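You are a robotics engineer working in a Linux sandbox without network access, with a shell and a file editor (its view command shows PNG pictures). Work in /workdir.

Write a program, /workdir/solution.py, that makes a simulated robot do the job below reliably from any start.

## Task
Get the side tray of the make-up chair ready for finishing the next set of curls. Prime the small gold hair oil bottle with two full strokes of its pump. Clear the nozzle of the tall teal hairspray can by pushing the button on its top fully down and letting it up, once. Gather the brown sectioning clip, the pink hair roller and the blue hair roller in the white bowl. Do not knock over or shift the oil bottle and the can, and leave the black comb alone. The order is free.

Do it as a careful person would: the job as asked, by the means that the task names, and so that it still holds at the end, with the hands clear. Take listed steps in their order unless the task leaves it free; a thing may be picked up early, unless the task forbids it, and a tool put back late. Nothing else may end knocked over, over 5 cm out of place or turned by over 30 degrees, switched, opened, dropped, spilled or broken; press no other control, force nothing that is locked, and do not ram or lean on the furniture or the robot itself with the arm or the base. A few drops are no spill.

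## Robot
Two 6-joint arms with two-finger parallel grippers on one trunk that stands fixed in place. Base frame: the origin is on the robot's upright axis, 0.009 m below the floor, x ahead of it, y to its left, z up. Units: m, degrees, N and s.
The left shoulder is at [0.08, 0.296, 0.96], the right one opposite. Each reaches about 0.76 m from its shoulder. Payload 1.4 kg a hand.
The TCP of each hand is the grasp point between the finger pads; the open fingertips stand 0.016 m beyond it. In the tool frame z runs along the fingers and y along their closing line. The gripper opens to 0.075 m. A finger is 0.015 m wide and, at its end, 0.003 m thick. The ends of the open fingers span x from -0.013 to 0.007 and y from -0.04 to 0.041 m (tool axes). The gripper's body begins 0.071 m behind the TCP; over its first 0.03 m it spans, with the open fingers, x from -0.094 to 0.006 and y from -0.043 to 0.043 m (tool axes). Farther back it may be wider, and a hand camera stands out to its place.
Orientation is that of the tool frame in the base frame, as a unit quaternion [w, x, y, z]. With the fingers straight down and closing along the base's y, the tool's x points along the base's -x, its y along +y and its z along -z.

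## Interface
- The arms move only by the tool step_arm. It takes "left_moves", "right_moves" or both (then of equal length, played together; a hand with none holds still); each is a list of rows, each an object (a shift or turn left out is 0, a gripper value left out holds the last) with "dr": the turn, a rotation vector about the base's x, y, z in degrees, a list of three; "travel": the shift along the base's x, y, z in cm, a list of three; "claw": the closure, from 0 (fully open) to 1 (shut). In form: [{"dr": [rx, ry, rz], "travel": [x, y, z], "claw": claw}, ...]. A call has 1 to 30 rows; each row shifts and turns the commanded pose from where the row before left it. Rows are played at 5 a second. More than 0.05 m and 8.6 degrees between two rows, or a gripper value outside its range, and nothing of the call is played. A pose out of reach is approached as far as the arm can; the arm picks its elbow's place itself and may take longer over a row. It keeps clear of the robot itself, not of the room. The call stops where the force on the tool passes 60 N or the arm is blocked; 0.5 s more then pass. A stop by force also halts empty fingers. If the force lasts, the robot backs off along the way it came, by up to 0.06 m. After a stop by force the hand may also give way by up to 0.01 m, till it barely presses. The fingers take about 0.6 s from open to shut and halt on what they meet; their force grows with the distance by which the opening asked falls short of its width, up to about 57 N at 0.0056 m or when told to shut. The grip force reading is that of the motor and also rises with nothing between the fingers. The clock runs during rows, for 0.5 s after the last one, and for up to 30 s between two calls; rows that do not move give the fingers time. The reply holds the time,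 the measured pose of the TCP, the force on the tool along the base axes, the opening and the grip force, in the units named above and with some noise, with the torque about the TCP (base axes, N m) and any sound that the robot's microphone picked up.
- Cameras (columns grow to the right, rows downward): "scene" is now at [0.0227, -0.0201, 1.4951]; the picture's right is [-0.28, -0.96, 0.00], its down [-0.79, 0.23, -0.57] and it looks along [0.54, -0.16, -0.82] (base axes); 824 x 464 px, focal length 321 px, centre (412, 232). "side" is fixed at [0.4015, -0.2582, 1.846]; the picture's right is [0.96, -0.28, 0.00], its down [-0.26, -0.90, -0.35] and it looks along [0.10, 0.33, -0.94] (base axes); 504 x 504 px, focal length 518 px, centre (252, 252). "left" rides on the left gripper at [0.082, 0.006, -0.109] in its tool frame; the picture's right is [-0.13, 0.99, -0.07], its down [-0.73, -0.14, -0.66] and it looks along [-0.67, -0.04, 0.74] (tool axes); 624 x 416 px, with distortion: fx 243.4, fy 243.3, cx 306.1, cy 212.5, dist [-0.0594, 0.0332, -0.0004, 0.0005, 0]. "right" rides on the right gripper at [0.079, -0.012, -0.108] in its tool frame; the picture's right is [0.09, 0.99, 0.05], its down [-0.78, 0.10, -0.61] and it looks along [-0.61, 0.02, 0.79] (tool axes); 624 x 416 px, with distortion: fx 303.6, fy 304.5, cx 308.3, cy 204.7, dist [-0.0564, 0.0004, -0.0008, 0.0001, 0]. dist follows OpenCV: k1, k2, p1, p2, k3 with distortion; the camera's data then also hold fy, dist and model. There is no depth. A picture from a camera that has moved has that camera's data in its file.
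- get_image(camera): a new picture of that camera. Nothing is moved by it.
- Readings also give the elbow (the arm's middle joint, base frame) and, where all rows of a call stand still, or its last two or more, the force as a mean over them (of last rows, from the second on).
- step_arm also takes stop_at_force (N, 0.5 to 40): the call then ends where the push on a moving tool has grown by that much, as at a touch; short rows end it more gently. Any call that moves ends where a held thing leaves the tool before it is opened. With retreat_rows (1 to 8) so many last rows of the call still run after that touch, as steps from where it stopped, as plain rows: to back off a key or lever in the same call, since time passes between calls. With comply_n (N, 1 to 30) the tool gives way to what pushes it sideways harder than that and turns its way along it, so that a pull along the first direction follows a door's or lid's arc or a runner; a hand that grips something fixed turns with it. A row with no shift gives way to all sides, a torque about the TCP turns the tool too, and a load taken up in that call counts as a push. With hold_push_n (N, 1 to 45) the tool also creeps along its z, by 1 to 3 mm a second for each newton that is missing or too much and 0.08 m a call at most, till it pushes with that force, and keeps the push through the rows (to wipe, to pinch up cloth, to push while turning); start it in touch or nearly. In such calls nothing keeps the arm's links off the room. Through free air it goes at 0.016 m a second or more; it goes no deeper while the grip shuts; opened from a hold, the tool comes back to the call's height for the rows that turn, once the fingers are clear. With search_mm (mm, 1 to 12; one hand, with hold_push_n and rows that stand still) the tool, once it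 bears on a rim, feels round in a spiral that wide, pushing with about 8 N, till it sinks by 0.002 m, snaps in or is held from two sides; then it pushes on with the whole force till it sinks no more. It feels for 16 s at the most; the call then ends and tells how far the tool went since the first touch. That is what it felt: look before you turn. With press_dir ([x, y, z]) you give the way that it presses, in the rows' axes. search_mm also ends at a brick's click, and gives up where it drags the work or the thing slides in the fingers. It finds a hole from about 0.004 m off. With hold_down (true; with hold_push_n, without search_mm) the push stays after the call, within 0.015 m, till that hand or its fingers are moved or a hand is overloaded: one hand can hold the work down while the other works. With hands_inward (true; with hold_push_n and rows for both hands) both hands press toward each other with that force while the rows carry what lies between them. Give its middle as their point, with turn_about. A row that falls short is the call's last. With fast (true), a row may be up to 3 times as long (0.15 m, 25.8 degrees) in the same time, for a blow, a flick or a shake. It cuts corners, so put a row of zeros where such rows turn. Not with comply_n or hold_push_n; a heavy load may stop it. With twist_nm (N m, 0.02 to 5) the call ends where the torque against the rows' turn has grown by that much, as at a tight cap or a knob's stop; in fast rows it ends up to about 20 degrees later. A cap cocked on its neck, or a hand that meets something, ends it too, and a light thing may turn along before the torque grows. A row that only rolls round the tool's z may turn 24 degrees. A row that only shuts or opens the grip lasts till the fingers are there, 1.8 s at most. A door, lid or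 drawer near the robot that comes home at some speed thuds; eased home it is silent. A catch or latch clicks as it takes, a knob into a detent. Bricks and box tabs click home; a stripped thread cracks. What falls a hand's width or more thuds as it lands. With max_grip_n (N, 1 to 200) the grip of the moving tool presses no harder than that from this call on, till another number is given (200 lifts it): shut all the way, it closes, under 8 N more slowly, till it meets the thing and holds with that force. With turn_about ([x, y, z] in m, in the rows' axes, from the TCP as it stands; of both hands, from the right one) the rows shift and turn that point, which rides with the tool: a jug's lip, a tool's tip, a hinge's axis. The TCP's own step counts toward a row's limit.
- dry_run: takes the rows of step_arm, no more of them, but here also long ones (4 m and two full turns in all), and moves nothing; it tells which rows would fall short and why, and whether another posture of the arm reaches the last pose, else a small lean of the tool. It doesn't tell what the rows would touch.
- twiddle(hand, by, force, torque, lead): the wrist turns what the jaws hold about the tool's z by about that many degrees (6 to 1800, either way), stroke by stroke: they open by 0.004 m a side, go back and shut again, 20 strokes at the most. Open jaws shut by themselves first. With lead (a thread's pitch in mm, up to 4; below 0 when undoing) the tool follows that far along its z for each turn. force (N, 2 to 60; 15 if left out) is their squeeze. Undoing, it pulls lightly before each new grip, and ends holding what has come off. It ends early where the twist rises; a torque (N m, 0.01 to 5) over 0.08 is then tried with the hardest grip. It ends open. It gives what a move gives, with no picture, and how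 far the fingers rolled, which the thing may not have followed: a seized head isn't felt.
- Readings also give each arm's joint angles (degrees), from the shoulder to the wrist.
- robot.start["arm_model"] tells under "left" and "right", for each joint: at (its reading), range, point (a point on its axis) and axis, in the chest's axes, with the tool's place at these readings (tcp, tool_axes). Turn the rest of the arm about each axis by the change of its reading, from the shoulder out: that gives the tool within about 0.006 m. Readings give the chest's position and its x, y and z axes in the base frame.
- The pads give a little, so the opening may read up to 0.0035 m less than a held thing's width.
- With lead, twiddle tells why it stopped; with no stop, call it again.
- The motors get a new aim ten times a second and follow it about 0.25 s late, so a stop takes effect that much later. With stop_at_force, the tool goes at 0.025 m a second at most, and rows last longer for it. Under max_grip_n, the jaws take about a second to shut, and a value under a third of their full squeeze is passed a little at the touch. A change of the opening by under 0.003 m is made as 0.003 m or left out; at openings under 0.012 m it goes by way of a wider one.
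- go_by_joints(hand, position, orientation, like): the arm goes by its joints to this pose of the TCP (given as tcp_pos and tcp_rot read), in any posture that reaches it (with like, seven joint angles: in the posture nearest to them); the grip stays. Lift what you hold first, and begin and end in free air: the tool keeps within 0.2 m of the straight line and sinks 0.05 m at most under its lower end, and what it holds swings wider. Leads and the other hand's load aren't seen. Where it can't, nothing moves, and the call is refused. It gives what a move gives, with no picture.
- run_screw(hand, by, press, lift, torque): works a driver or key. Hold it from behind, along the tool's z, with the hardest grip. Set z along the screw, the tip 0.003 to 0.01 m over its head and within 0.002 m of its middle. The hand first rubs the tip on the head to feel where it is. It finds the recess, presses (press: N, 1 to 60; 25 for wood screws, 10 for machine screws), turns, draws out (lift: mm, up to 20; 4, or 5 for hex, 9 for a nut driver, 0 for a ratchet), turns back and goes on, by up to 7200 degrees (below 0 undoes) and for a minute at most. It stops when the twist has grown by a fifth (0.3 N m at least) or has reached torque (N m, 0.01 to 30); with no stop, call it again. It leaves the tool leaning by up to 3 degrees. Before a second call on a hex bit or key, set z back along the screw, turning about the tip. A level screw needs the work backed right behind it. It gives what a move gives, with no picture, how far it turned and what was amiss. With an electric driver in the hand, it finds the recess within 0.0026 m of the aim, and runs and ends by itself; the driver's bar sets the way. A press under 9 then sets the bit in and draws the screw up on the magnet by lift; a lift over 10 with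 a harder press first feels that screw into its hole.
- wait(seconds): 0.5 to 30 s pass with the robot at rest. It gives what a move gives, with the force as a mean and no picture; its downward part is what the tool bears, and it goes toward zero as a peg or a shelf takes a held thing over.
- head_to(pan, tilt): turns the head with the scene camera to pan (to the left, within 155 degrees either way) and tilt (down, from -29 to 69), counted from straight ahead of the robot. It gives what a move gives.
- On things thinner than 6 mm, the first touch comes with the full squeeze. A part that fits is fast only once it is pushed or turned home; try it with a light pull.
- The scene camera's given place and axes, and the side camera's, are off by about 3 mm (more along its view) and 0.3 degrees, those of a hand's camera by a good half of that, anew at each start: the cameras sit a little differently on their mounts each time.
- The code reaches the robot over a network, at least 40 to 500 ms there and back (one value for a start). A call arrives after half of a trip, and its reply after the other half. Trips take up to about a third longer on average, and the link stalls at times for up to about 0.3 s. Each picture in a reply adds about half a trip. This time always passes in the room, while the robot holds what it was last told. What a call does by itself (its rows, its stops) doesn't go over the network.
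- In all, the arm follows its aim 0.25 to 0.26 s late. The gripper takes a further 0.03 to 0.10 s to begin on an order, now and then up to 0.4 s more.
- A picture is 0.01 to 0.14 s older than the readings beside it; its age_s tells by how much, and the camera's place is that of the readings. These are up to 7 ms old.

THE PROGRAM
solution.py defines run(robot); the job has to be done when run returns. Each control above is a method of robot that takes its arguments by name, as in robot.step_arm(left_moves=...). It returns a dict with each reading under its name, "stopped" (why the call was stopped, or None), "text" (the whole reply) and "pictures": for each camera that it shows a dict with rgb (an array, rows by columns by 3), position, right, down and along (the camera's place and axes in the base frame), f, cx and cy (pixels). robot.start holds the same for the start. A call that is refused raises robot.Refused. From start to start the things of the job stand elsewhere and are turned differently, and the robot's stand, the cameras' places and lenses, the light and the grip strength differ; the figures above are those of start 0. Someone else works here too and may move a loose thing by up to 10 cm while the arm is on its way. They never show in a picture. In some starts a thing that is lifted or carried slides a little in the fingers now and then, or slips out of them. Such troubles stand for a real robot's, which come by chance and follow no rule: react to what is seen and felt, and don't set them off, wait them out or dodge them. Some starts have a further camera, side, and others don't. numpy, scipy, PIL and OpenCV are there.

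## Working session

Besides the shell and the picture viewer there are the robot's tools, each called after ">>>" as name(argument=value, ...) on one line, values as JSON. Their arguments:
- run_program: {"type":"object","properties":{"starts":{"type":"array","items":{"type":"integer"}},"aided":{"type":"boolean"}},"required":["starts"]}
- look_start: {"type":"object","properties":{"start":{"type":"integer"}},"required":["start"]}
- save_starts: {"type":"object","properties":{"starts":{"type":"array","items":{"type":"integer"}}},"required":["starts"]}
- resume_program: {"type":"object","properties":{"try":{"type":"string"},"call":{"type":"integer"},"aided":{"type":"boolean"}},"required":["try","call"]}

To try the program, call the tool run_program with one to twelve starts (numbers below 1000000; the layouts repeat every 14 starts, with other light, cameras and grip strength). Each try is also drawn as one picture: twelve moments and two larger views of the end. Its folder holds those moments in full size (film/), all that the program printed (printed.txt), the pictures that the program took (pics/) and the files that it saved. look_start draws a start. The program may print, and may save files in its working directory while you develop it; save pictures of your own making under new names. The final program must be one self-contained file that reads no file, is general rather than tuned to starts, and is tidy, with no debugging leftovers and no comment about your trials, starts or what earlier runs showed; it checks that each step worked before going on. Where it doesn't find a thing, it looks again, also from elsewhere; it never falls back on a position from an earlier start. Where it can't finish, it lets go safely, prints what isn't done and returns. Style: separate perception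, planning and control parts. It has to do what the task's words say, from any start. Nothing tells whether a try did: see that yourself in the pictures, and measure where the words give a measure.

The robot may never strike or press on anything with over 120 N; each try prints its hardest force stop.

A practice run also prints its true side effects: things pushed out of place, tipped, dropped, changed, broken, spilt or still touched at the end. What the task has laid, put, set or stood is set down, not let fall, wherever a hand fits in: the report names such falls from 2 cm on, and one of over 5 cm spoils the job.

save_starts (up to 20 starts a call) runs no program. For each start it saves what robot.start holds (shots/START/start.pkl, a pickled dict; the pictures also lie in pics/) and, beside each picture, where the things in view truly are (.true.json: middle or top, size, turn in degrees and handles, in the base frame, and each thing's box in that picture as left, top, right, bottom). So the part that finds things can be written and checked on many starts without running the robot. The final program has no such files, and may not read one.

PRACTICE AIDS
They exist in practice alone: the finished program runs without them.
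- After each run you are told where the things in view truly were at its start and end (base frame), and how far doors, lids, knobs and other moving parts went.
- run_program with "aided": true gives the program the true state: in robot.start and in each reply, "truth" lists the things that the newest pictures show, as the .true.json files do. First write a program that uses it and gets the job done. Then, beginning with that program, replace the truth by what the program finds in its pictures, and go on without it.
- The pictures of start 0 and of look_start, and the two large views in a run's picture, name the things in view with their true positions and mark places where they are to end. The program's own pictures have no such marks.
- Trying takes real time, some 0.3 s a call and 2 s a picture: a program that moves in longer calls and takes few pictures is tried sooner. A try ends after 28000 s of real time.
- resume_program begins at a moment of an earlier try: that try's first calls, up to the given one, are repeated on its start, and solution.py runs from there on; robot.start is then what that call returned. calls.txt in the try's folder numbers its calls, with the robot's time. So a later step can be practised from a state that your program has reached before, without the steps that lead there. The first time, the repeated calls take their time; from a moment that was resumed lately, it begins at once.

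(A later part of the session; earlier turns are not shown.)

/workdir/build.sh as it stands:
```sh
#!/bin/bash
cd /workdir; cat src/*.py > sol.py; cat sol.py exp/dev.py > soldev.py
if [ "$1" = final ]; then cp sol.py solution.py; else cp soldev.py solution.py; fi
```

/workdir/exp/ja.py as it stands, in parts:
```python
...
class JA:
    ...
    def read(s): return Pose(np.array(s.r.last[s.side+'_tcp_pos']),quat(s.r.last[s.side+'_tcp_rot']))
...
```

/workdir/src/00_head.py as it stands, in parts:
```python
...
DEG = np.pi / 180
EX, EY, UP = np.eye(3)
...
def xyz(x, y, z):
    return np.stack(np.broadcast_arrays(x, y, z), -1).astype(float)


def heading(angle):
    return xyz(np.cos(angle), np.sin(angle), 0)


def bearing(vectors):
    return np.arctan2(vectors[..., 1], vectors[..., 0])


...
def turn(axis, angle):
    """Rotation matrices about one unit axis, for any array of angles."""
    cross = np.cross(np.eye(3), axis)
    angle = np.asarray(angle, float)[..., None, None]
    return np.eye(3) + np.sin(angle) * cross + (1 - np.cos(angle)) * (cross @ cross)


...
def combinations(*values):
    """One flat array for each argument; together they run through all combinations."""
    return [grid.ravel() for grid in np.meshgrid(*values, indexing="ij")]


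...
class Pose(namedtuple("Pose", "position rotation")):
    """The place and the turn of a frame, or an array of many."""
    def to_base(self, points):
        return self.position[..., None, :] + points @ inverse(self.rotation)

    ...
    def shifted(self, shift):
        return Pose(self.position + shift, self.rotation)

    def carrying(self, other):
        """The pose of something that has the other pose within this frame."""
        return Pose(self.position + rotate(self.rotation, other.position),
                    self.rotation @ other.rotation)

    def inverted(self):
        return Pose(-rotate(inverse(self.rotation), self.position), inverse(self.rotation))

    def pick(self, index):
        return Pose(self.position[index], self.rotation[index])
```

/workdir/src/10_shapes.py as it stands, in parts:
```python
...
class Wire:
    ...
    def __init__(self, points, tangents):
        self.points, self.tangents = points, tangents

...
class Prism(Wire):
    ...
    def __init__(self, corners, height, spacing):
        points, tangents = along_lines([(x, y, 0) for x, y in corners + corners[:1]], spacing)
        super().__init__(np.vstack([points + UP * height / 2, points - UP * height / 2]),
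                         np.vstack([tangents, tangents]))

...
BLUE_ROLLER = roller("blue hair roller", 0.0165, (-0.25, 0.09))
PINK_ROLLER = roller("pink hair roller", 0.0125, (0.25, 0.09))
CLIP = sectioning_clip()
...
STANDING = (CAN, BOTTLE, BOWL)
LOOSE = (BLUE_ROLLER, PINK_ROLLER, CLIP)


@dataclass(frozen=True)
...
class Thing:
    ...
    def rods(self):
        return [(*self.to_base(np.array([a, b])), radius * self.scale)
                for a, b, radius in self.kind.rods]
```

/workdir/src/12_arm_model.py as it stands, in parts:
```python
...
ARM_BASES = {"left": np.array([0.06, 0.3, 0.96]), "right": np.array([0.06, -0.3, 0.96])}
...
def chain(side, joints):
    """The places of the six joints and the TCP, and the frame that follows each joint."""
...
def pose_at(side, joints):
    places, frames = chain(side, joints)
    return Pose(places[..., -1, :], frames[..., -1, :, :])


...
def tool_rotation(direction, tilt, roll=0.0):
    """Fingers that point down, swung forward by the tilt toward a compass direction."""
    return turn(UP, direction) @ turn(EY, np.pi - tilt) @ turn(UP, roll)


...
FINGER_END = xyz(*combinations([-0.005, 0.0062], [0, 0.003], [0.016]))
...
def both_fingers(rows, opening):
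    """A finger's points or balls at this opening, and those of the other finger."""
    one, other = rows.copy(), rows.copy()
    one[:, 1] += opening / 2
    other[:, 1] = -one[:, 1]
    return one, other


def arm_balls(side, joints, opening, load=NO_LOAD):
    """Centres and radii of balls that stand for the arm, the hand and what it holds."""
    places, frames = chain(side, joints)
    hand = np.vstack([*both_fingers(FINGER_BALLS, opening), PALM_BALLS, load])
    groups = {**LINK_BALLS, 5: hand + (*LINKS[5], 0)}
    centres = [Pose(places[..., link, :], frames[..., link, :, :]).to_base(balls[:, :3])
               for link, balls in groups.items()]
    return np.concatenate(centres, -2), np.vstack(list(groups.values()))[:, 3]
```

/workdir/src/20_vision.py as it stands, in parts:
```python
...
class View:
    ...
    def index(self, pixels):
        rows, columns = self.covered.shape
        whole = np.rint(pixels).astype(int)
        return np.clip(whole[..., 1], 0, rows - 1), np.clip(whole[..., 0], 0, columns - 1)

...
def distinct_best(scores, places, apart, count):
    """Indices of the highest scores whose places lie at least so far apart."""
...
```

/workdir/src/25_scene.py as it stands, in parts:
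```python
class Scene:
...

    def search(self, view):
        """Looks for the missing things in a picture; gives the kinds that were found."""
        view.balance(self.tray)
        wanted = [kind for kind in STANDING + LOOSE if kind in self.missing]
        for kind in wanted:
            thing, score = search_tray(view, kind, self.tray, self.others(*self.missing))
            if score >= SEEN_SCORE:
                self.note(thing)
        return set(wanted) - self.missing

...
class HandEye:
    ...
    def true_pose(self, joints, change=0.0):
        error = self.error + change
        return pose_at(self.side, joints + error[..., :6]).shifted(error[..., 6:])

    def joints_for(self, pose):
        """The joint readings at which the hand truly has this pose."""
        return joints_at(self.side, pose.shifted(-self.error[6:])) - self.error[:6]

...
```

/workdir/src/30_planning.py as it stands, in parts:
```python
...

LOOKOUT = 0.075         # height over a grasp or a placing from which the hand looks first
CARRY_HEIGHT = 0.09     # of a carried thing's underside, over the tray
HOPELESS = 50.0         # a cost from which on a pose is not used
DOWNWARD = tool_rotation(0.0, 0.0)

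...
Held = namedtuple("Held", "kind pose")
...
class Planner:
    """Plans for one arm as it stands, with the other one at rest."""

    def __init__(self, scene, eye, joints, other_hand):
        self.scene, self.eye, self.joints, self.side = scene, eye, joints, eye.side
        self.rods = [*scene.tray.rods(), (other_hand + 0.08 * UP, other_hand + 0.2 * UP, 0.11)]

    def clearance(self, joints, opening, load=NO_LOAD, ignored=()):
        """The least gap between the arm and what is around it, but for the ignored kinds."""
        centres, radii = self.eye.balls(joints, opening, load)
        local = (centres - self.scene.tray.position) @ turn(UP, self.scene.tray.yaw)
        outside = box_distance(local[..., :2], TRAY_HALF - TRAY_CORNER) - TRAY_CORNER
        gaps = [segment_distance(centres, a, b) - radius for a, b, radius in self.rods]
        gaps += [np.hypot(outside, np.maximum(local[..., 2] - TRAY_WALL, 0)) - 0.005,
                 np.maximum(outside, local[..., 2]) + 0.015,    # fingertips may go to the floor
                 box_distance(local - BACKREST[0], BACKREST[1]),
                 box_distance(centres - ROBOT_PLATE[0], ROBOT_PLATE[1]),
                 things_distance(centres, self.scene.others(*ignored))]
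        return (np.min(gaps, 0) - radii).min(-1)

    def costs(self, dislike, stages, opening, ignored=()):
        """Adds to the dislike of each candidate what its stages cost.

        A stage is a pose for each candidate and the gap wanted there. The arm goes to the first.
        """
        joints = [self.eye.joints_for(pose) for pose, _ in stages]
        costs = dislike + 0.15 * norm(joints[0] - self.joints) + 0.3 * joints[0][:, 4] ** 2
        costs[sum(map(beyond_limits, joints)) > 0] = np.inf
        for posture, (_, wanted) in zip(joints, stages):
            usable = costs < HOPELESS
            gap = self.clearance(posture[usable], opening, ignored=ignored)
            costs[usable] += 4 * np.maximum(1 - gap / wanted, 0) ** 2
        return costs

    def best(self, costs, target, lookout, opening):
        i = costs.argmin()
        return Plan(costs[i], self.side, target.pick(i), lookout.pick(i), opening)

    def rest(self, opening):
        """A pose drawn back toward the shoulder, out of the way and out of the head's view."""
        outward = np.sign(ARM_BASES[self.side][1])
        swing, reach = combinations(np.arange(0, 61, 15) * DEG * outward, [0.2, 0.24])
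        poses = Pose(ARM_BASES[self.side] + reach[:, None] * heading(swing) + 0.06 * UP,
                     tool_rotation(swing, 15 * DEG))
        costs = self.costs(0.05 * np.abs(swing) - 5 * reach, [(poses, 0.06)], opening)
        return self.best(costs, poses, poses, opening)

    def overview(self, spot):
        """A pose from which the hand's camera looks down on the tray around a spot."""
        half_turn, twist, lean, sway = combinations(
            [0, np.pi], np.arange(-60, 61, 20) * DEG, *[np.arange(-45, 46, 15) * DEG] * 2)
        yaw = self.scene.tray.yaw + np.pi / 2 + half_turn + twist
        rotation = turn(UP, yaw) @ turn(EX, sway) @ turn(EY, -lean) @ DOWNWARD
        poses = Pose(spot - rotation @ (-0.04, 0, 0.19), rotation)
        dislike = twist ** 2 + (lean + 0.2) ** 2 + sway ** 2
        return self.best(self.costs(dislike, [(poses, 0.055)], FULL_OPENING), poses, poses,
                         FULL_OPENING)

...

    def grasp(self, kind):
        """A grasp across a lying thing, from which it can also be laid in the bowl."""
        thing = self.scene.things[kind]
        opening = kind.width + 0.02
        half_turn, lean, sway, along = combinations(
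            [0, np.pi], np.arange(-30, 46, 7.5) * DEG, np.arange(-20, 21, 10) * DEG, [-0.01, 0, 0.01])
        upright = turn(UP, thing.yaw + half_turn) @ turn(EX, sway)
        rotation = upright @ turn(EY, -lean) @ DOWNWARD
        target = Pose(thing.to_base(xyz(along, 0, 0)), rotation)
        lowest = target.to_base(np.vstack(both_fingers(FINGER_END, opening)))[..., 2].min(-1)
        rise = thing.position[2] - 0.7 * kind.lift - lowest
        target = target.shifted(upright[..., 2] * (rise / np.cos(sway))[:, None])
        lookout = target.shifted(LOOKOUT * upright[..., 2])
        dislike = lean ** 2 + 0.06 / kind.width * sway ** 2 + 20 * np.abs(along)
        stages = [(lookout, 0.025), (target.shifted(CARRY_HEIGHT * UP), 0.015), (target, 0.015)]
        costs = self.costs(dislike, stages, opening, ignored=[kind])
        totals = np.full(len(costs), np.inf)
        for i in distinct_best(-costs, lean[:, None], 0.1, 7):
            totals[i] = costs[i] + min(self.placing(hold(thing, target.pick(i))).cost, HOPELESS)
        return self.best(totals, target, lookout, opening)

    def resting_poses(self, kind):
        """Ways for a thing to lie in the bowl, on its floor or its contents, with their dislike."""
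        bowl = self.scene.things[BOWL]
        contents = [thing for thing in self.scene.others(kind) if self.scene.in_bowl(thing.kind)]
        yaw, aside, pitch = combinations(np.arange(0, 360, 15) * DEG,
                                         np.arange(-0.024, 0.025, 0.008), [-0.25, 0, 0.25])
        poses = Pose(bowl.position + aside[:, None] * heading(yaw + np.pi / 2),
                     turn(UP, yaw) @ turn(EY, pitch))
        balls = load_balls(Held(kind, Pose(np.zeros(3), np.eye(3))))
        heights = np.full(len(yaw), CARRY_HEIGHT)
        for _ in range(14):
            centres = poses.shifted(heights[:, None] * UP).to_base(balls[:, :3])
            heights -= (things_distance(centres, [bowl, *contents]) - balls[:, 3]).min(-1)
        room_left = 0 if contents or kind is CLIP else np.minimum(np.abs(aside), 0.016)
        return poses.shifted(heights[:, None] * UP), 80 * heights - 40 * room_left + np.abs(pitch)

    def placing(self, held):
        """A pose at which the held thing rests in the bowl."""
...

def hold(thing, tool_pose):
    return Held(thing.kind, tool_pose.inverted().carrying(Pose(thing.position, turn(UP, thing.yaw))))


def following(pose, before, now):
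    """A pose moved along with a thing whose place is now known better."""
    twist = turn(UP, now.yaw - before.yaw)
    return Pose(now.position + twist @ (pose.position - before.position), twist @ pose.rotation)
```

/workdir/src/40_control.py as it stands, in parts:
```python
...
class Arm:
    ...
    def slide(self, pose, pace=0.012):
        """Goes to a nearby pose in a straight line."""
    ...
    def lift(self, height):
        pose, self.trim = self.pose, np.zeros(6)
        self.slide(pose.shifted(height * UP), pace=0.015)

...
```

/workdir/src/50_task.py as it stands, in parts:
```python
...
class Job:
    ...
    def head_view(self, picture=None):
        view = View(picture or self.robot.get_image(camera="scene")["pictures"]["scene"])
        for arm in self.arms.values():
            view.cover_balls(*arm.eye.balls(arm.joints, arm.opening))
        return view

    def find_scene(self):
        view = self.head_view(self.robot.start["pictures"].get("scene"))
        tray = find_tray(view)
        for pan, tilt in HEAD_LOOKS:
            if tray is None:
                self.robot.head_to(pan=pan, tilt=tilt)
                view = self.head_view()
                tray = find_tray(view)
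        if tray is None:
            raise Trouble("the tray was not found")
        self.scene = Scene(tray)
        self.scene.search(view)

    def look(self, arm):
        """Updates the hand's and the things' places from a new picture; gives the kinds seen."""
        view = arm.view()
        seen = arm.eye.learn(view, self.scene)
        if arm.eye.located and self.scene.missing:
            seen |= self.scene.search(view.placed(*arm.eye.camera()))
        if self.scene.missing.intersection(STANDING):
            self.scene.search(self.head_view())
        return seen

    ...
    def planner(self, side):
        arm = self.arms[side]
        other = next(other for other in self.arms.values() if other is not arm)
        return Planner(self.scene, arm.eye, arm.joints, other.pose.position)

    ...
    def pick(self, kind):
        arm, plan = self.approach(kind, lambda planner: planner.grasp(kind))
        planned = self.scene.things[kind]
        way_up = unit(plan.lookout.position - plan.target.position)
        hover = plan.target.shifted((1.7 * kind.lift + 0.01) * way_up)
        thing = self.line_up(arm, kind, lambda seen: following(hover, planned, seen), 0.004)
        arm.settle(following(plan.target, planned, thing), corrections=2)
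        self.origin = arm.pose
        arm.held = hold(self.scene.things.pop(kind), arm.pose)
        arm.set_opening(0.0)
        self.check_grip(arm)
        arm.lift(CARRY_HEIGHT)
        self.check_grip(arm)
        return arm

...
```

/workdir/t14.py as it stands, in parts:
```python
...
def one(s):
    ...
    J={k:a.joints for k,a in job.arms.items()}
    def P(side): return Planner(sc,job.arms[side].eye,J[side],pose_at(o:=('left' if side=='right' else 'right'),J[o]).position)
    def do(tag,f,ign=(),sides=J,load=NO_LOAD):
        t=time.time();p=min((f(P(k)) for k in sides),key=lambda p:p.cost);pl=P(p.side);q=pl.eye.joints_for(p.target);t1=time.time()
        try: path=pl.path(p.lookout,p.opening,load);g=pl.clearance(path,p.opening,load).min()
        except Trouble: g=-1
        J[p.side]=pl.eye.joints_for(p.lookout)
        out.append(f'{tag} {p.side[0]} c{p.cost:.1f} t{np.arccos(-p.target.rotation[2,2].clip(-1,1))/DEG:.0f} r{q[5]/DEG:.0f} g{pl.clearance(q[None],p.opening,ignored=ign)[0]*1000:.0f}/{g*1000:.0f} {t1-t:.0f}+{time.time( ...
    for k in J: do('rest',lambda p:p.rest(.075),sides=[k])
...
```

View /workdir/v/a.png

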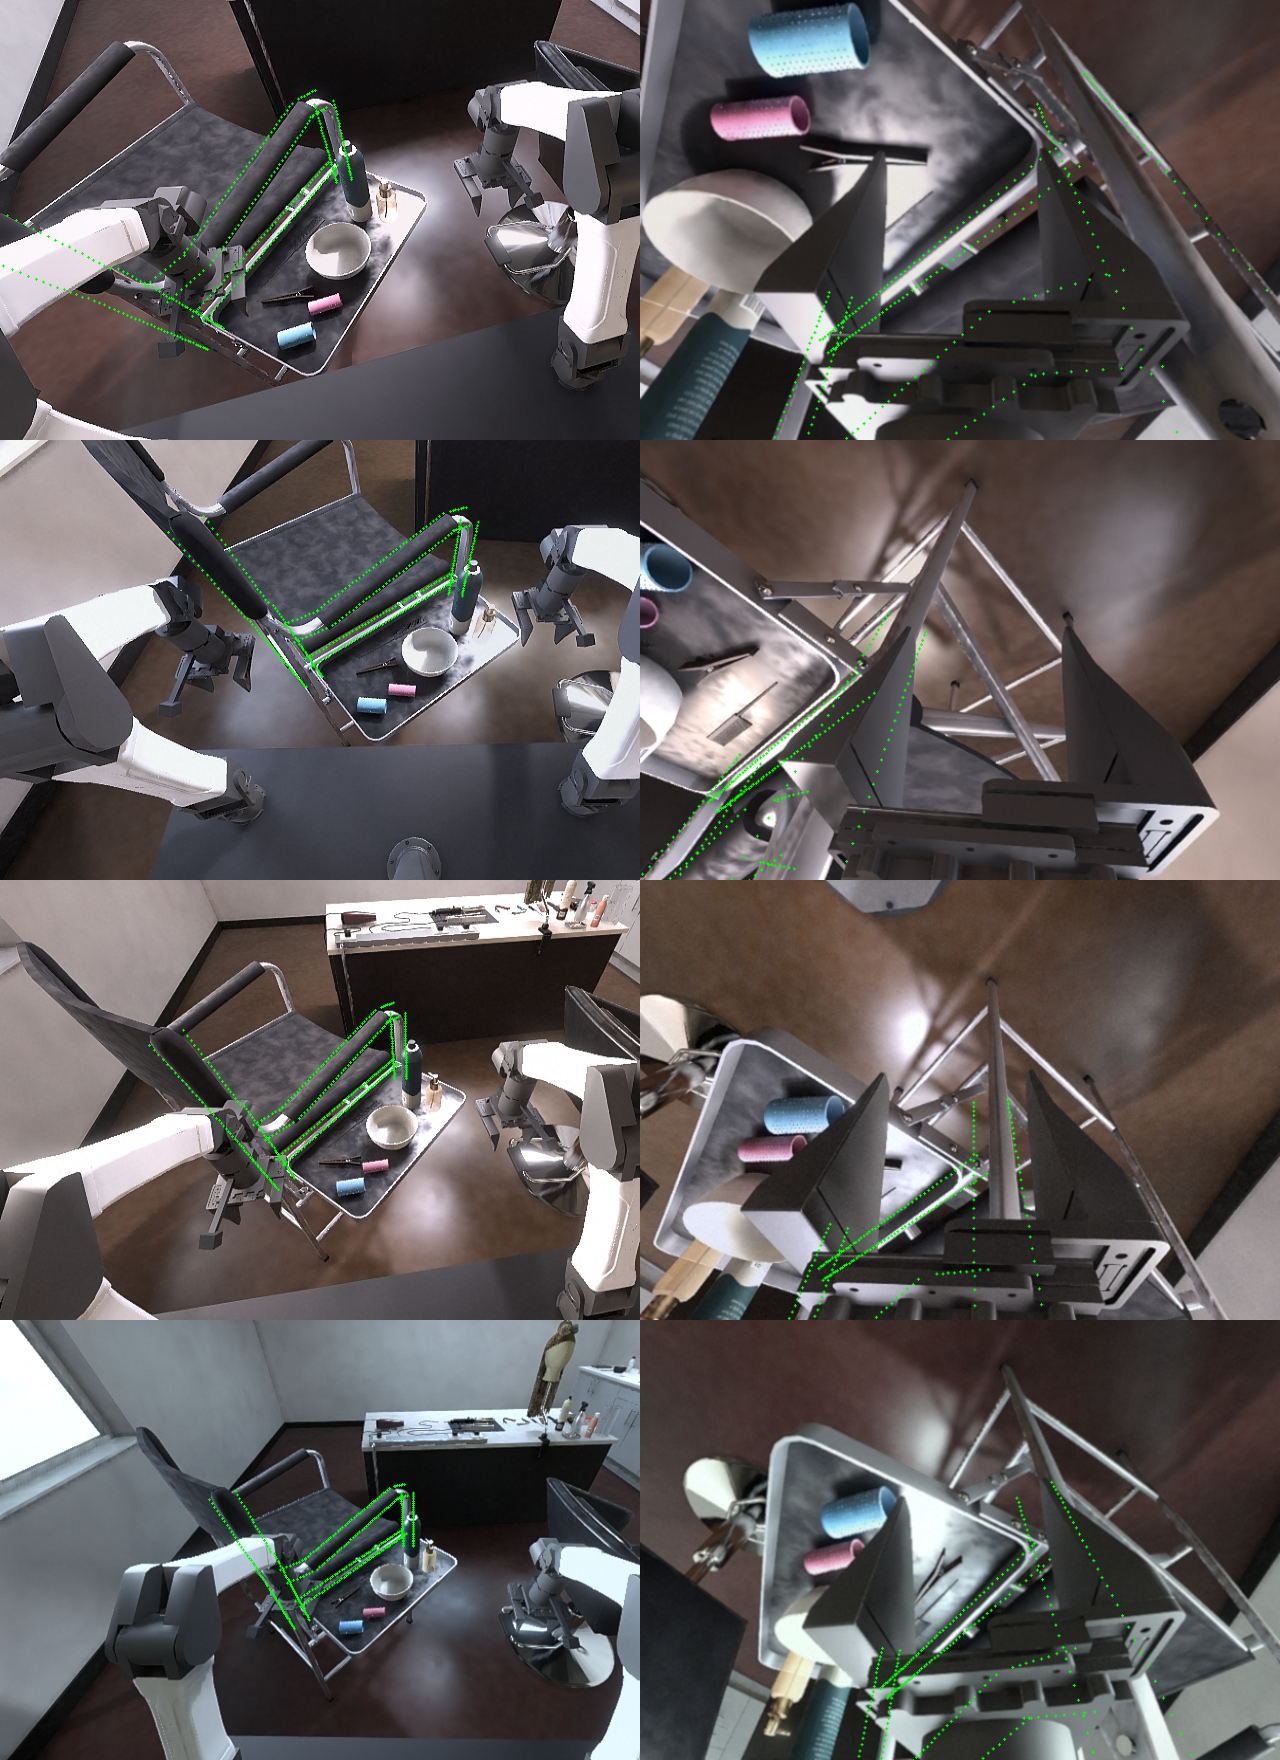

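```bash
cd /workdir && export OMP_NUM_THREADS=1 && cat > ed.py <<'E'
def sub(f,a,b):
    p='/workdir/'+f;s=open(p).read();assert s.count(a)==1,(f,s.count(a),a[:60]);open(p,'w').write(s.replace(a,b))
def between(f,a,b,new):
    p='/workdir/'+f;s=open(p).read();assert s.count(a)==1,(f,s.count(a),a);i=s.index(a);j=s.index(b,i+1) if b else len(s);open(p,'w').write(s[:i]+new+s[j:])
H,S,A,V,SC,P,C,T=['src/'+x for x in '00_head.py 10_shapes.py 12_arm_model.py 20_vision.py 25_scene.py 30_planning.py 40_control.py 50_task.py'.split()]
E
python - <<'E'
from ed import *
between(P,'    def __init__(self, scene, eye, joints, other_hand):','    def clearance','''    def __init__(self, scene, eye, joints, other_arm):
        self.scene, self.eye, self.joints, self.side = scene, eye, joints, eye.side
        self.rods = scene.tray.rods() + other_arm

''')
sub(A,'def arm_balls(','''def arm_rods(side, joints):
    """A few capsules that enclose an arm, for the other one to keep away from."""
    places, frames = chain(side, joints)
    palm, camera = Pose(places[-1], frames[-1]).to_base(xyz([-0.04, 0.085], 0, [-0.06, -0.118]))
    return [(places[1], places[2], 0.06), (places[2], places[3], 0.08), (places[3], palm, 0.085),
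            (palm, camera, 0.035)]


def arm_balls(''')
between(P,'        costs[sum(map(beyond_limits','    def best','''        costs[sum(map(beyond_limits, joints)) > 0] = np.inf
        costs[np.argsort(costs)[SHORTLIST:]] = np.inf
        for posture, (_, wanted) in zip(joints, stages):
            usable = costs < HOPELESS
            gap = self.clearance(posture[usable], opening, ignored=ignored)
            costs[usable] += 4 * np.maximum(1 - gap / wanted, 0) ** 2
        return costs

''')
sub(P,'DOWNWARD =','SHORTLIST = 500         # so many of the easiest poses are checked for room\nDOWNWARD =')
between(P,'        outward = np.sign','    def overview','''        outward = np.sign(ARM_BASES[self.side][1])
        swing, reach = combinations(np.arange(-50, 41, 10) * DEG * outward, [0.17, 0.2, 0.24])
        poses = Pose(ARM_BASES[self.side] + reach[:, None] * heading(swing) + 0.06 * UP,
                     tool_rotation(swing, 15 * DEG))
        change = self.eye.joints_for(poses) - self.joints
        stages = [(self.eye.true_pose(self.joints + share * change), 0.02 + 0.03 * share)
                  for share in np.linspace(1, 0.1, 10)]
        costs = self.costs(2 * reach - 0.5 * outward * swing, stages, opening)
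        return self.best(costs, poses, poses, opening)

''')
between(P,'    def grasp(self','    def resting_poses','''    def grasp(self, kind):
        """A grasp across a lying thing, from which it can also be laid in the bowl.

        Where the reach calls for it, the grasp is askew, and the closing fingers turn the thing.
        """
        thing = self.scene.things[kind]
        opening = kind.width + 0.02
        half_turn, skew, lean, sway, along = combinations(
            [0, np.pi], np.arange(-30, 31, 15) * DEG, np.arange(-30, 53, 7.5) * DEG,
            np.arange(-21, 22, 7) * DEG, [-0.01, 0, 0.01])
        upright = turn(UP, thing.yaw + half_turn + skew) @ turn(EX, sway)
        rotation = upright @ turn(EY, -lean) @ DOWNWARD
        target = Pose(thing.to_base(xyz(along, 0, 0)), rotation)
        lowest = target.to_base(np.vstack(both_fingers(FINGER_END, opening)))[..., 2].min(-1)
        rise = thing.position[2] - 0.7 * kind.lift - lowest
        target = target.shifted(upright[..., 2] * (rise / np.cos(sway))[:, None])
        lookout = target.shifted(LOOKOUT * upright[..., 2])
        dislike = lean ** 2 + 0.12 / kind.width * sway ** 2 + 20 * np.abs(along) + 3 * np.abs(skew)
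        costs = self.costs(dislike, [(lookout, 0.025), (target, 0.015)], opening, ignored=[kind])
        totals = np.full(len(costs), np.inf)
        for i in distinct_best(-costs, lean[:, None], 0.1, 7):
            totals[i] = costs[i] + min(self.placing(hold(thing, target.pick(i))).cost, HOPELESS)
        return self.best(totals, target, lookout, opening)

''')
between(P,'def hold(thing','def following','''def hold(thing, tool_pose):
    """A thing as it sits between the fingers once they have shut on it."""
    across = tool_pose.rotation[:, 1]
    skew = (bearing(across) - thing.yaw) % np.pi - np.pi / 2
    pose = tool_pose.inverted().carrying(Pose(thing.position, turn(UP, thing.yaw + skew)))
    return Held(thing.kind, pose.shifted(-pose.position[1] * EY))


''')
sub(P,'80 * heights - 40 * room_left','80 * heights - 70 * room_left')
sub(P,'LOOKOUT = 0.075 ','LOOKOUT = 0.08  ')
sub(T,'Planner(self.scene, arm.eye, arm.joints, other.pose.position)','Planner(self.scene, arm.eye, arm.joints, arm_rods(other.side, other.joints))')
sub(T,'''        arm.lift(CARRY_HEIGHT)
''','''        arm.slide(arm.pose.shifted(LOOKOUT * way_up))
''')
sub(SC,'''    def search(self, view):''','''    def search(self, view, kinds=STANDING + LOOSE):''')
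sub(SC,'for kind in STANDING + LOOSE if kind in self.missing]','for kind in kinds if kind in self.missing]')
sub(S,'LOOSE = (BLUE_ROLLER, PINK_ROLLER, CLIP)\n','LOOSE = (BLUE_ROLLER, PINK_ROLLER, CLIP)\nBULKY = (*STANDING, BLUE_ROLLER, PINK_ROLLER)       # can be told from as far off as the head\n')
s=open(T).read()
s=s.replace('self.scene.search(self.head_view())','self.scene.search(self.head_view(), BULKY)').replace('        self.scene.search(view)\n','        self.scene.search(view, BULKY)\n')
open(T,'w').write(s)
sub('t14.py',"pose_at(o:=('left' if side=='right' else 'right'),J[o]).position","arm_rods(o:=('left' if side=='right' else 'right'),J[o])")
sub('t14.py',"r{q[5]/DEG:.0f}","s{q[0]/DEG:.0f} r{q[5]/DEG:.0f}")
E
./build.sh; time python t14.py
```

```text
0 mount [array([-2.8, -0.1,  2.5]), array([-1.1,  0. ,  0.4])] | rest l c0.8 t15 s-30 r0 g45/10 0+0s | rest r c0.2 t15 s-40 r-0 g45/45 0+0s | over l c0.5 t15 s-21 r-73 g45/45 0+0s | over r c0.9 t21 s41 r-33 g45/45 0+0s | pump r c1.4 t50 s17 r-0 g32/42 0+0s | tton r c0.0 t70 s22 r0 g45/38 0+0s | blue l c2.3 t23 s-24 r57 g18/45 1+0s | put l c1.8 t39 s-27 r31 g7/26 0+0s @16,29 | pink l c3.3 t24 s-29 r53 g14/44 1+0s | put l c2.7 t39 s-24 r12 g11/35 0+1s @24,27 | brow l c5.2 t24 s-23 r-98 g17/45 1+0s | put l c3.8 t37 s-26 r29 g26/24 0+1s @8,39
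1 mount [array([-1.6,  2. ,  0.4]), array([-1. , -1. , -2.7])] | rest l c0.2 t15 s40 r0 g45/19 0+0s | rest r c0.2 t15 s-40 r-0 g45/45 0+0s | over l c0.8 t30 s-41 r-91 g45/32 0+1s | over r c0.6 t15 s18 r-32 g45/45 0+0s | pump r c0.9 t38 s2 r-0 g21/37 0+0s | tton r c0.2 t70 s8 r0 g45/37 0+1s | blue r c2.3 t7 s40 r-57 g17/37 1+0s | put r c1.6 t20 s18 r-55 g8/39 0+1s @16,29 | pink r c3.0 t20 s28 r-70 g17/45 1+0s | put r c2.2 t15 s17 r-57 g12/35 0+0s @16,25 | brow r c4.6 t17 s33 r71 g14/45 2+0s | put r c3.9 t15 s17 r-27 g29/28 0+0s @16,45
2 mount [array([-0.1,  1.7,  0.1]), array([ 0.1, -0.1, -0.6])] | rest l c0.7 t15 s-20 r-0 g45/4 0+0s | rest r c0.2 t15 s-40 r-0 g45/45 0+0s | over l c0.5 t15 s-13 r-64 g45/45 0+0s | over r c1.0 t30 s36 r-12 g45/45 0+0s | pump r c1.6 t57 s21 r-0 g32/45 0+0s | tton r c0.4 t80 s25 r0 g45/42 0+0s | blue l c2.4 t23 s-14 r68 g18/45 1+0s | put l c1.8 t39 s-21 r36 g7/39 0+1s @16,29 | pink l c3.6 t24 s-21 r62 g15/45 0+0s | put l c2.9 t37 s-20 r34 g8/27 0+0s @16,31 | brow l c5.3 t38 s-6 r34 g14/36 1+0s | put l c4.1 t38 s-18 r36 g33/30 0+0s @0,48
3 mount [array([-0.7,  0.1,  4.4]), array([-1. ,  0.8,  0.5])] | rest l c0.2 t15 s40 r0 g45/45 0+0s | rest r c0.2 t15 s-40 r-0 g45/45 0+0s | over l c0.7 t21 s-20 r-28 g45/45 0+0s | over r c1.0 t33 s35 r33 g45/45 0+0s | pump r c0.6 t30 s15 r-0 g17/32 0+0s | tton r c0.2 t70 s16 r0 g45/26 0+0s | blue l c2.5 t23 s-16 r-66 g18/45 1+0s | put l c1.8 t39 s-34 r-44 g7/39 0+1s @16,29 | pink r c3.5 t40 s43 r-15 g13/42 0+1s | put r c1.9 t40 s27 r7 g8/26 0+0s @24,21 | brow l c6.4 t30 s-12 r100 g18/45 1+0s | put l c4.3 t37 s-27 r14 g28/19 0+1s @16,47
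4 mount [array([-1.3,  0.3,  3.1]), array([-0. ,  1.4,  0.9])] | rest l c0.2 t15 s40 r0 g45/11 0+0s | rest r c0.3 t15 s-40 r-0 g45/45 0+0s | over l c0.8 t30 s-53 r-93 g45/32 0+1s | over r c0.4 t0 s16 r-25 g45/45 0+0s | pump r c0.5 t15 s-13 r3 g16/29 0+1s | tton r c0.3 t70 s-4 r-0 g45/29 0+1s | blue r c1.9 t7 s38 r-50 g18/29 1+0s | put r c1.4 t0 s12 r-63 g8/30 0+0s @8,23 | pink r c2.8 t26 s19 r-68 g15/45 1+0s | put r c1.9 t26 s4 r-71 g8/34 0+0s @24,21 | brow r c4.0 t10 s25 r66 g16/45 2+0s | put r c3.6 t8 s8 r-67 g26/30 0+0s @16,40
5 mount [array([-1. , -0.3,  3.5]), array([-0. ,  0.6, -1.3])] | rest l c0.7 t15 s-20 r-0 g45/28 0+0s | rest r c0.2 t15 s-40 r-0 g45/45 0+0s | over l c0.4 t0 s-26 r-75 g45/45 0+0s | over r c0.7 t15 s51 r1 g45/45 0+0s | pump r c0.6 t30 s27 r0 g17/34 0+0s | tton r c0.2 t70 s31 r0 g45/34 0+1s | blue l c2.0 t10 s-43 r42 g18/42 2+0s | put l c1.7 t16 s-36 r52 g9/29 0+0s @16,29 | pink l c2.8 t24 s-33 r51 g14/44 1+0s | put l c2.2 t23 s-30 r58 g9/35 0+0s @16,25 | brow l c4.0 t15 s-21 r9 g17/45 2+0s | put l c3.7 t15 s-32 r57 g10/32 0+0s @8,44
6 mount [array([ 1.3, -3. , -0.8]), array([ 0.4, -1.9, -1.1])] | rest l c0.2 t15 s40 r0 g45/26 0+0s | rest r c0.3 t15 s-40 r-0 g45/45 0+0s | over l c0.7 t15 s-50 r87 g45/32 0+1s | over r c0.4 t0 s23 r-19 g45/45 0+0s | pump r c0.5 t15 s-7 r3 g14/29 0+1s | tton r c0.3 t70 s2 r-0 g45/29 0+1s | blue r c2.0 t7 s44 r-44 g17/25 1+0s | put r c1.4 t0 s19 r-56 g8/27 0+0s @8,23 | pink r c2.7 t20 s32 r-57 g17/45 1+0s | put r c1.9 t21 s15 r-61 g7/33 0+0s @24,21 | brow r c4.1 t17 s37 r-41 g13/45 2+0s | put r c3.3 t15 s12 r-62 g26/29 0+0s @16,40
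7 mount [array([-1.3,  1. ,  1.3]), array([0.7, 0.8, 0.5])] | rest l c0.9 t15 s-40 r-0 g45/8 0+0s | rest r c0.2 t15 s-40 r-0 g45/45 0+0s | over l c0.4 t15 s-46 r86 g45/45 0+0s | over r c0.6 t15 s50 r2 g45/45 0+0s | pump r c0.5 t15 s22 r32 g15/30 0+1s | tton r c0.3 t70 s29 r-0 g45/30 0+1s | blue l c2.0 t10 s-50 r36 g18/27 2+0s | put l c1.7 t7 s-40 r65 g7/30 0+0s @16,29 | pink l c2.5 t16 s-48 r39 g15/45 1+0s | put l c1.9 t16 s-41 r51 g7/34 0+0s @24,21 | brow l c4.0 t8 s-22 r-109 g17/26 2+0s | put l c3.8 t7 s-44 r61 g17/24 0+1s @8,38
8 mount [array([-1.3, -0.4,  3.6]), array([ 3.5,  0.3, -4.9])] | rest l c0.2 t15 s40 r0 g45/29 0+0s | rest r c0.3 t15 s-40 r-0 g45/45 0+0s | over l c0.8 t21 s-52 r110 g45/32 0+1s | over r c0.6 t15 s31 r-7 g45/45 0+0s | pump r c0.7 t20 s-8 r33 g18/31 0+1s | tton r c0.3 t70 s0 r0 g45/31 0+1s | blue r c2.3 t10 s43 r-40 g14/32 1+0s | put r c1.5 t8 s18 r-72 g7/27 0+0s @8,24 | pink r c2.7 t20 s27 r-58 g17/45 1+0s | put r c1.9 t21 s12 r-79 g7/32 0+0s @24,21 | brow r c4.1 t23 s28 r52 g17/38 2+0s | put r c3.5 t23 s14 r89 g25/28 0+0s @16,41
9 mount [array([ 1. , -0.1,  1. ]), array([-1.4, -0.9,  1.1])] | rest l c0.2 t15 s40 r0 g45/45 0+0s | rest r c0.2 t15 s-40 r-0 g45/45 0+0s | over l c0.7 t15 s-35 r-35 g45/45 0+0s | over r c0.7 t21 s33 r35 g45/39 0+1s | pump r c0.5 t15 s15 r62 g14/30 0+1s | tton r c0.3 t70 s17 r-0 g45/30 0+1s | blue l c2.5 t23 s-20 r-66 g18/45 1+0s | put l c1.8 t39 s-40 r-49 g7/39 0+1s @16,29 | pink r c3.2 t33 s48 r-6 g16/33 1+1s | put r c1.9 t33 s31 r21 g8/26 0+0s @24,21 | brow l c4.6 t24 s-21 r-75 g14/28 1+0s | put l c3.3 t23 s-38 r-51 g23/29 0+0s @16,40
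10 mount [array([ 0.9, -1.1,  2.6]), array([-0.9,  1.3, -0.5])] | rest l c0.2 t15 s40 r0 g45/9 0+0s | rest r c0.2 t15 s-40 r-0 g45/45 0+0s | over l c0.6 t15 s-41 r89 g45/31 0+1s | over r c0.6 t15 s29 r-21 g45/45 0+0s | pump r c0.7 t30 s7 r-14 g16/34 0+0s | tton r c0.2 t70 s14 r0 g45/34 0+1s | blue r c2.1 t7 s51 r-47 g17/25 1+0s | put r c1.4 t0 s30 r-75 g8/28 0+0s @8,23 | pink r c2.8 t20 s41 r-57 g19/45 1+0s | put r c1.9 t21 s25 r-80 g7/32 0+0s @24,21 | brow r c4.3 t17 s43 r88 g14/45 2+0s | put r c3.7 t15 s26 r70 g21/21 0+0s @16,45
11 mount [array([-0.5,  1.6,  1.9]), array([-0.9, -1. , -0. ])] | rest l c1.0 t15 s-50 r-0 g45/-1 0+0s | rest r c0.2 t15 s-40 r-0 g45/45 0+0s | over l c0.5 t15 s-28 r-75 g45/45 0+0s | over r c0.7 t15 s33 r-12 g45/45 0+0s | pump r c0.8 t35 s13 r0 g22/36 0+0s | tton r c0.2 t70 s18 r-0 g45/36 0+1s | blue l c2.3 t23 s-31 r55 g18/45 1+0s | put l c1.8 t39 s-33 r39 g7/27 0+0s @16,29 | pink l c3.4 t24 s-36 r51 g15/45 1+0s | put l c2.7 t39 s-30 r21 g11/27 0+0s @24,27 | brow l c5.3 t15 s-25 r-111 g17/38 1+0s | put l c4.8 t29 s-34 r-3 g29/21 0+1s @16,53
12 mount [array([ 0.9,  1.3, -0.2]), array([-1.5, -0.5,  2.4])] | rest l c0.3 t15 s30 r0 g45/41 0+0s | rest r c0.2 t15 s-40 r-0 g45/45 0+0s | over l c0.4 t0 s-5 r-55 g45/45 0+0s | over r c1.0 t30 s55 r5 g45/45 0+0s | pump r c1.3 t50 s35 r-0 g30/42 0+0s | tton r c0.2 t75 s38 r-0 g45/40 0+0s | blue l c2.1 t10 s14 r-82 g15/44 1+1s | put l c1.6 t7 s-10 r-85 g7/29 0+0s @16,29 | pink l c2.7 t20 s-11 r74 g18/45 1+0s | put l c1.9 t21 s-13 r77 g7/35 0+0s @24,21 | brow l c4.0 t7 s1 r66 g16/41 1+0s | put l c3.6 t0 s-7 r-82 g26/30 0+0s @8,40
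13 mount [array([-0.3, -0.3,  0.7]), array([ 0.4,  1.2, -2.8])] | rest l c5.3 t15 s40 r0 g45/-16 0+0s | rest r c0.2 t15 s-40 r-0 g45/45 0+0s | over l c0.5 t15 s-37 r-75 g45/33 0+1s | over r c0.6 t15 s45 r7 g45/45 0+0s | pump r c0.5 t15 s12 r32 g16/30 0+1s | tton r c0.3 t70 s20 r0 g45/30 0+1s | blue r c2.2 t16 s68 r-15 g12/24 2+0s | put r c1.0 t8 s43 r-47 g7/30 0+0s @16,23 | pink r c2.6 t10 s55 r-29 g13/42 1+0s | put r c2.0 t8 s37 r-53 g6/30 0+0s @16,20 | brow l c3.9 t23 s-31 r39 g17/23 2+1s | put l c3.2 t23 s-42 r45 g16/23 0+0s @8,39
real	0m48.669s
user	1m26.199s
sys	0m1.817s
```

```bash
cd /workdir && ./build.sh && python -c "import ast;ast.parse(open('solution.py').read())" && ls runs
```

```text
002_start10
003_start10
006_start10
007_start10
008_start10
009_start10
010_start10
011_start10
012_start10
013_start10
```

>>> run_program(starts=[10], aided=true)

```text
start 10: the program ran to its end; ended at 313 s after 145 calls; force stops 0; side effects: none; picture: runs/014_start10/film.png
truly, at the start (base frame, m): oil pump middle [0.596, -0.218, 0.906], slid to -0.0 (shut 0.0, open 0.007); teal hairspray button middle [0.617, -0.157, 1.013], slid to -0.0 (shut 0.0, open 0.003); sectioning clip middle [0.437, 0.048, 0.783], turned -45.0 degrees; tint bowl middle [0.494, -0.098, 0.806], turned 97.0 degrees; small hair roller middle [0.389, -0.051, 0.79], turned 97.0 degrees; medium hair roller middle [0.334, 0.007, 0.793], turned 97.0 degrees; hair oil bottle middle [0.594, -0.22, 0.835], turned 127.0 degrees; firm hold hairspray can middle [0.617, -0.157, 0.89], turned 69.0 degrees; tail comb middle [0.547, 0.014, 0.778], turned 137.0 degrees; brown clip jaw middle [0.43, 0.04, 0.783], turned to -0.0 degrees (shut 0.0, open 32.0)
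truly, at the end (base frame, m): oil pump middle [0.599, -0.217, 0.906], slid to -0.0 (shut 0.0, open 0.007); teal hairspray button middle [0.617, -0.157, 1.013], slid to -0.0 (shut 0.0, open 0.003); sectioning clip middle [0.475, -0.107, 0.82], turned -48.0 degrees; tint bowl middle [0.487, -0.098, 0.806], turned 103.0 degrees; small hair roller middle [0.512, -0.089, 0.796], turned 110.0 degrees; medium hair roller middle [0.485, -0.105, 0.797], turned 110.0 degrees
truly, parts that move: oil pump slides from 0 (shut) to 7 (open) mm: -0 at the start, -0 to 7 on the way, -0 at the end; teal hairspray button slides from 0 (shut) to 3 (open) mm: -0 at the start, -0 to 3 on the way, -0 at the end; brown clip jaw turns from 0 (shut) to 32 (open) degrees: -0 at the start, -0 to -0 on the way, -0 at the end
The tray is ready.
```

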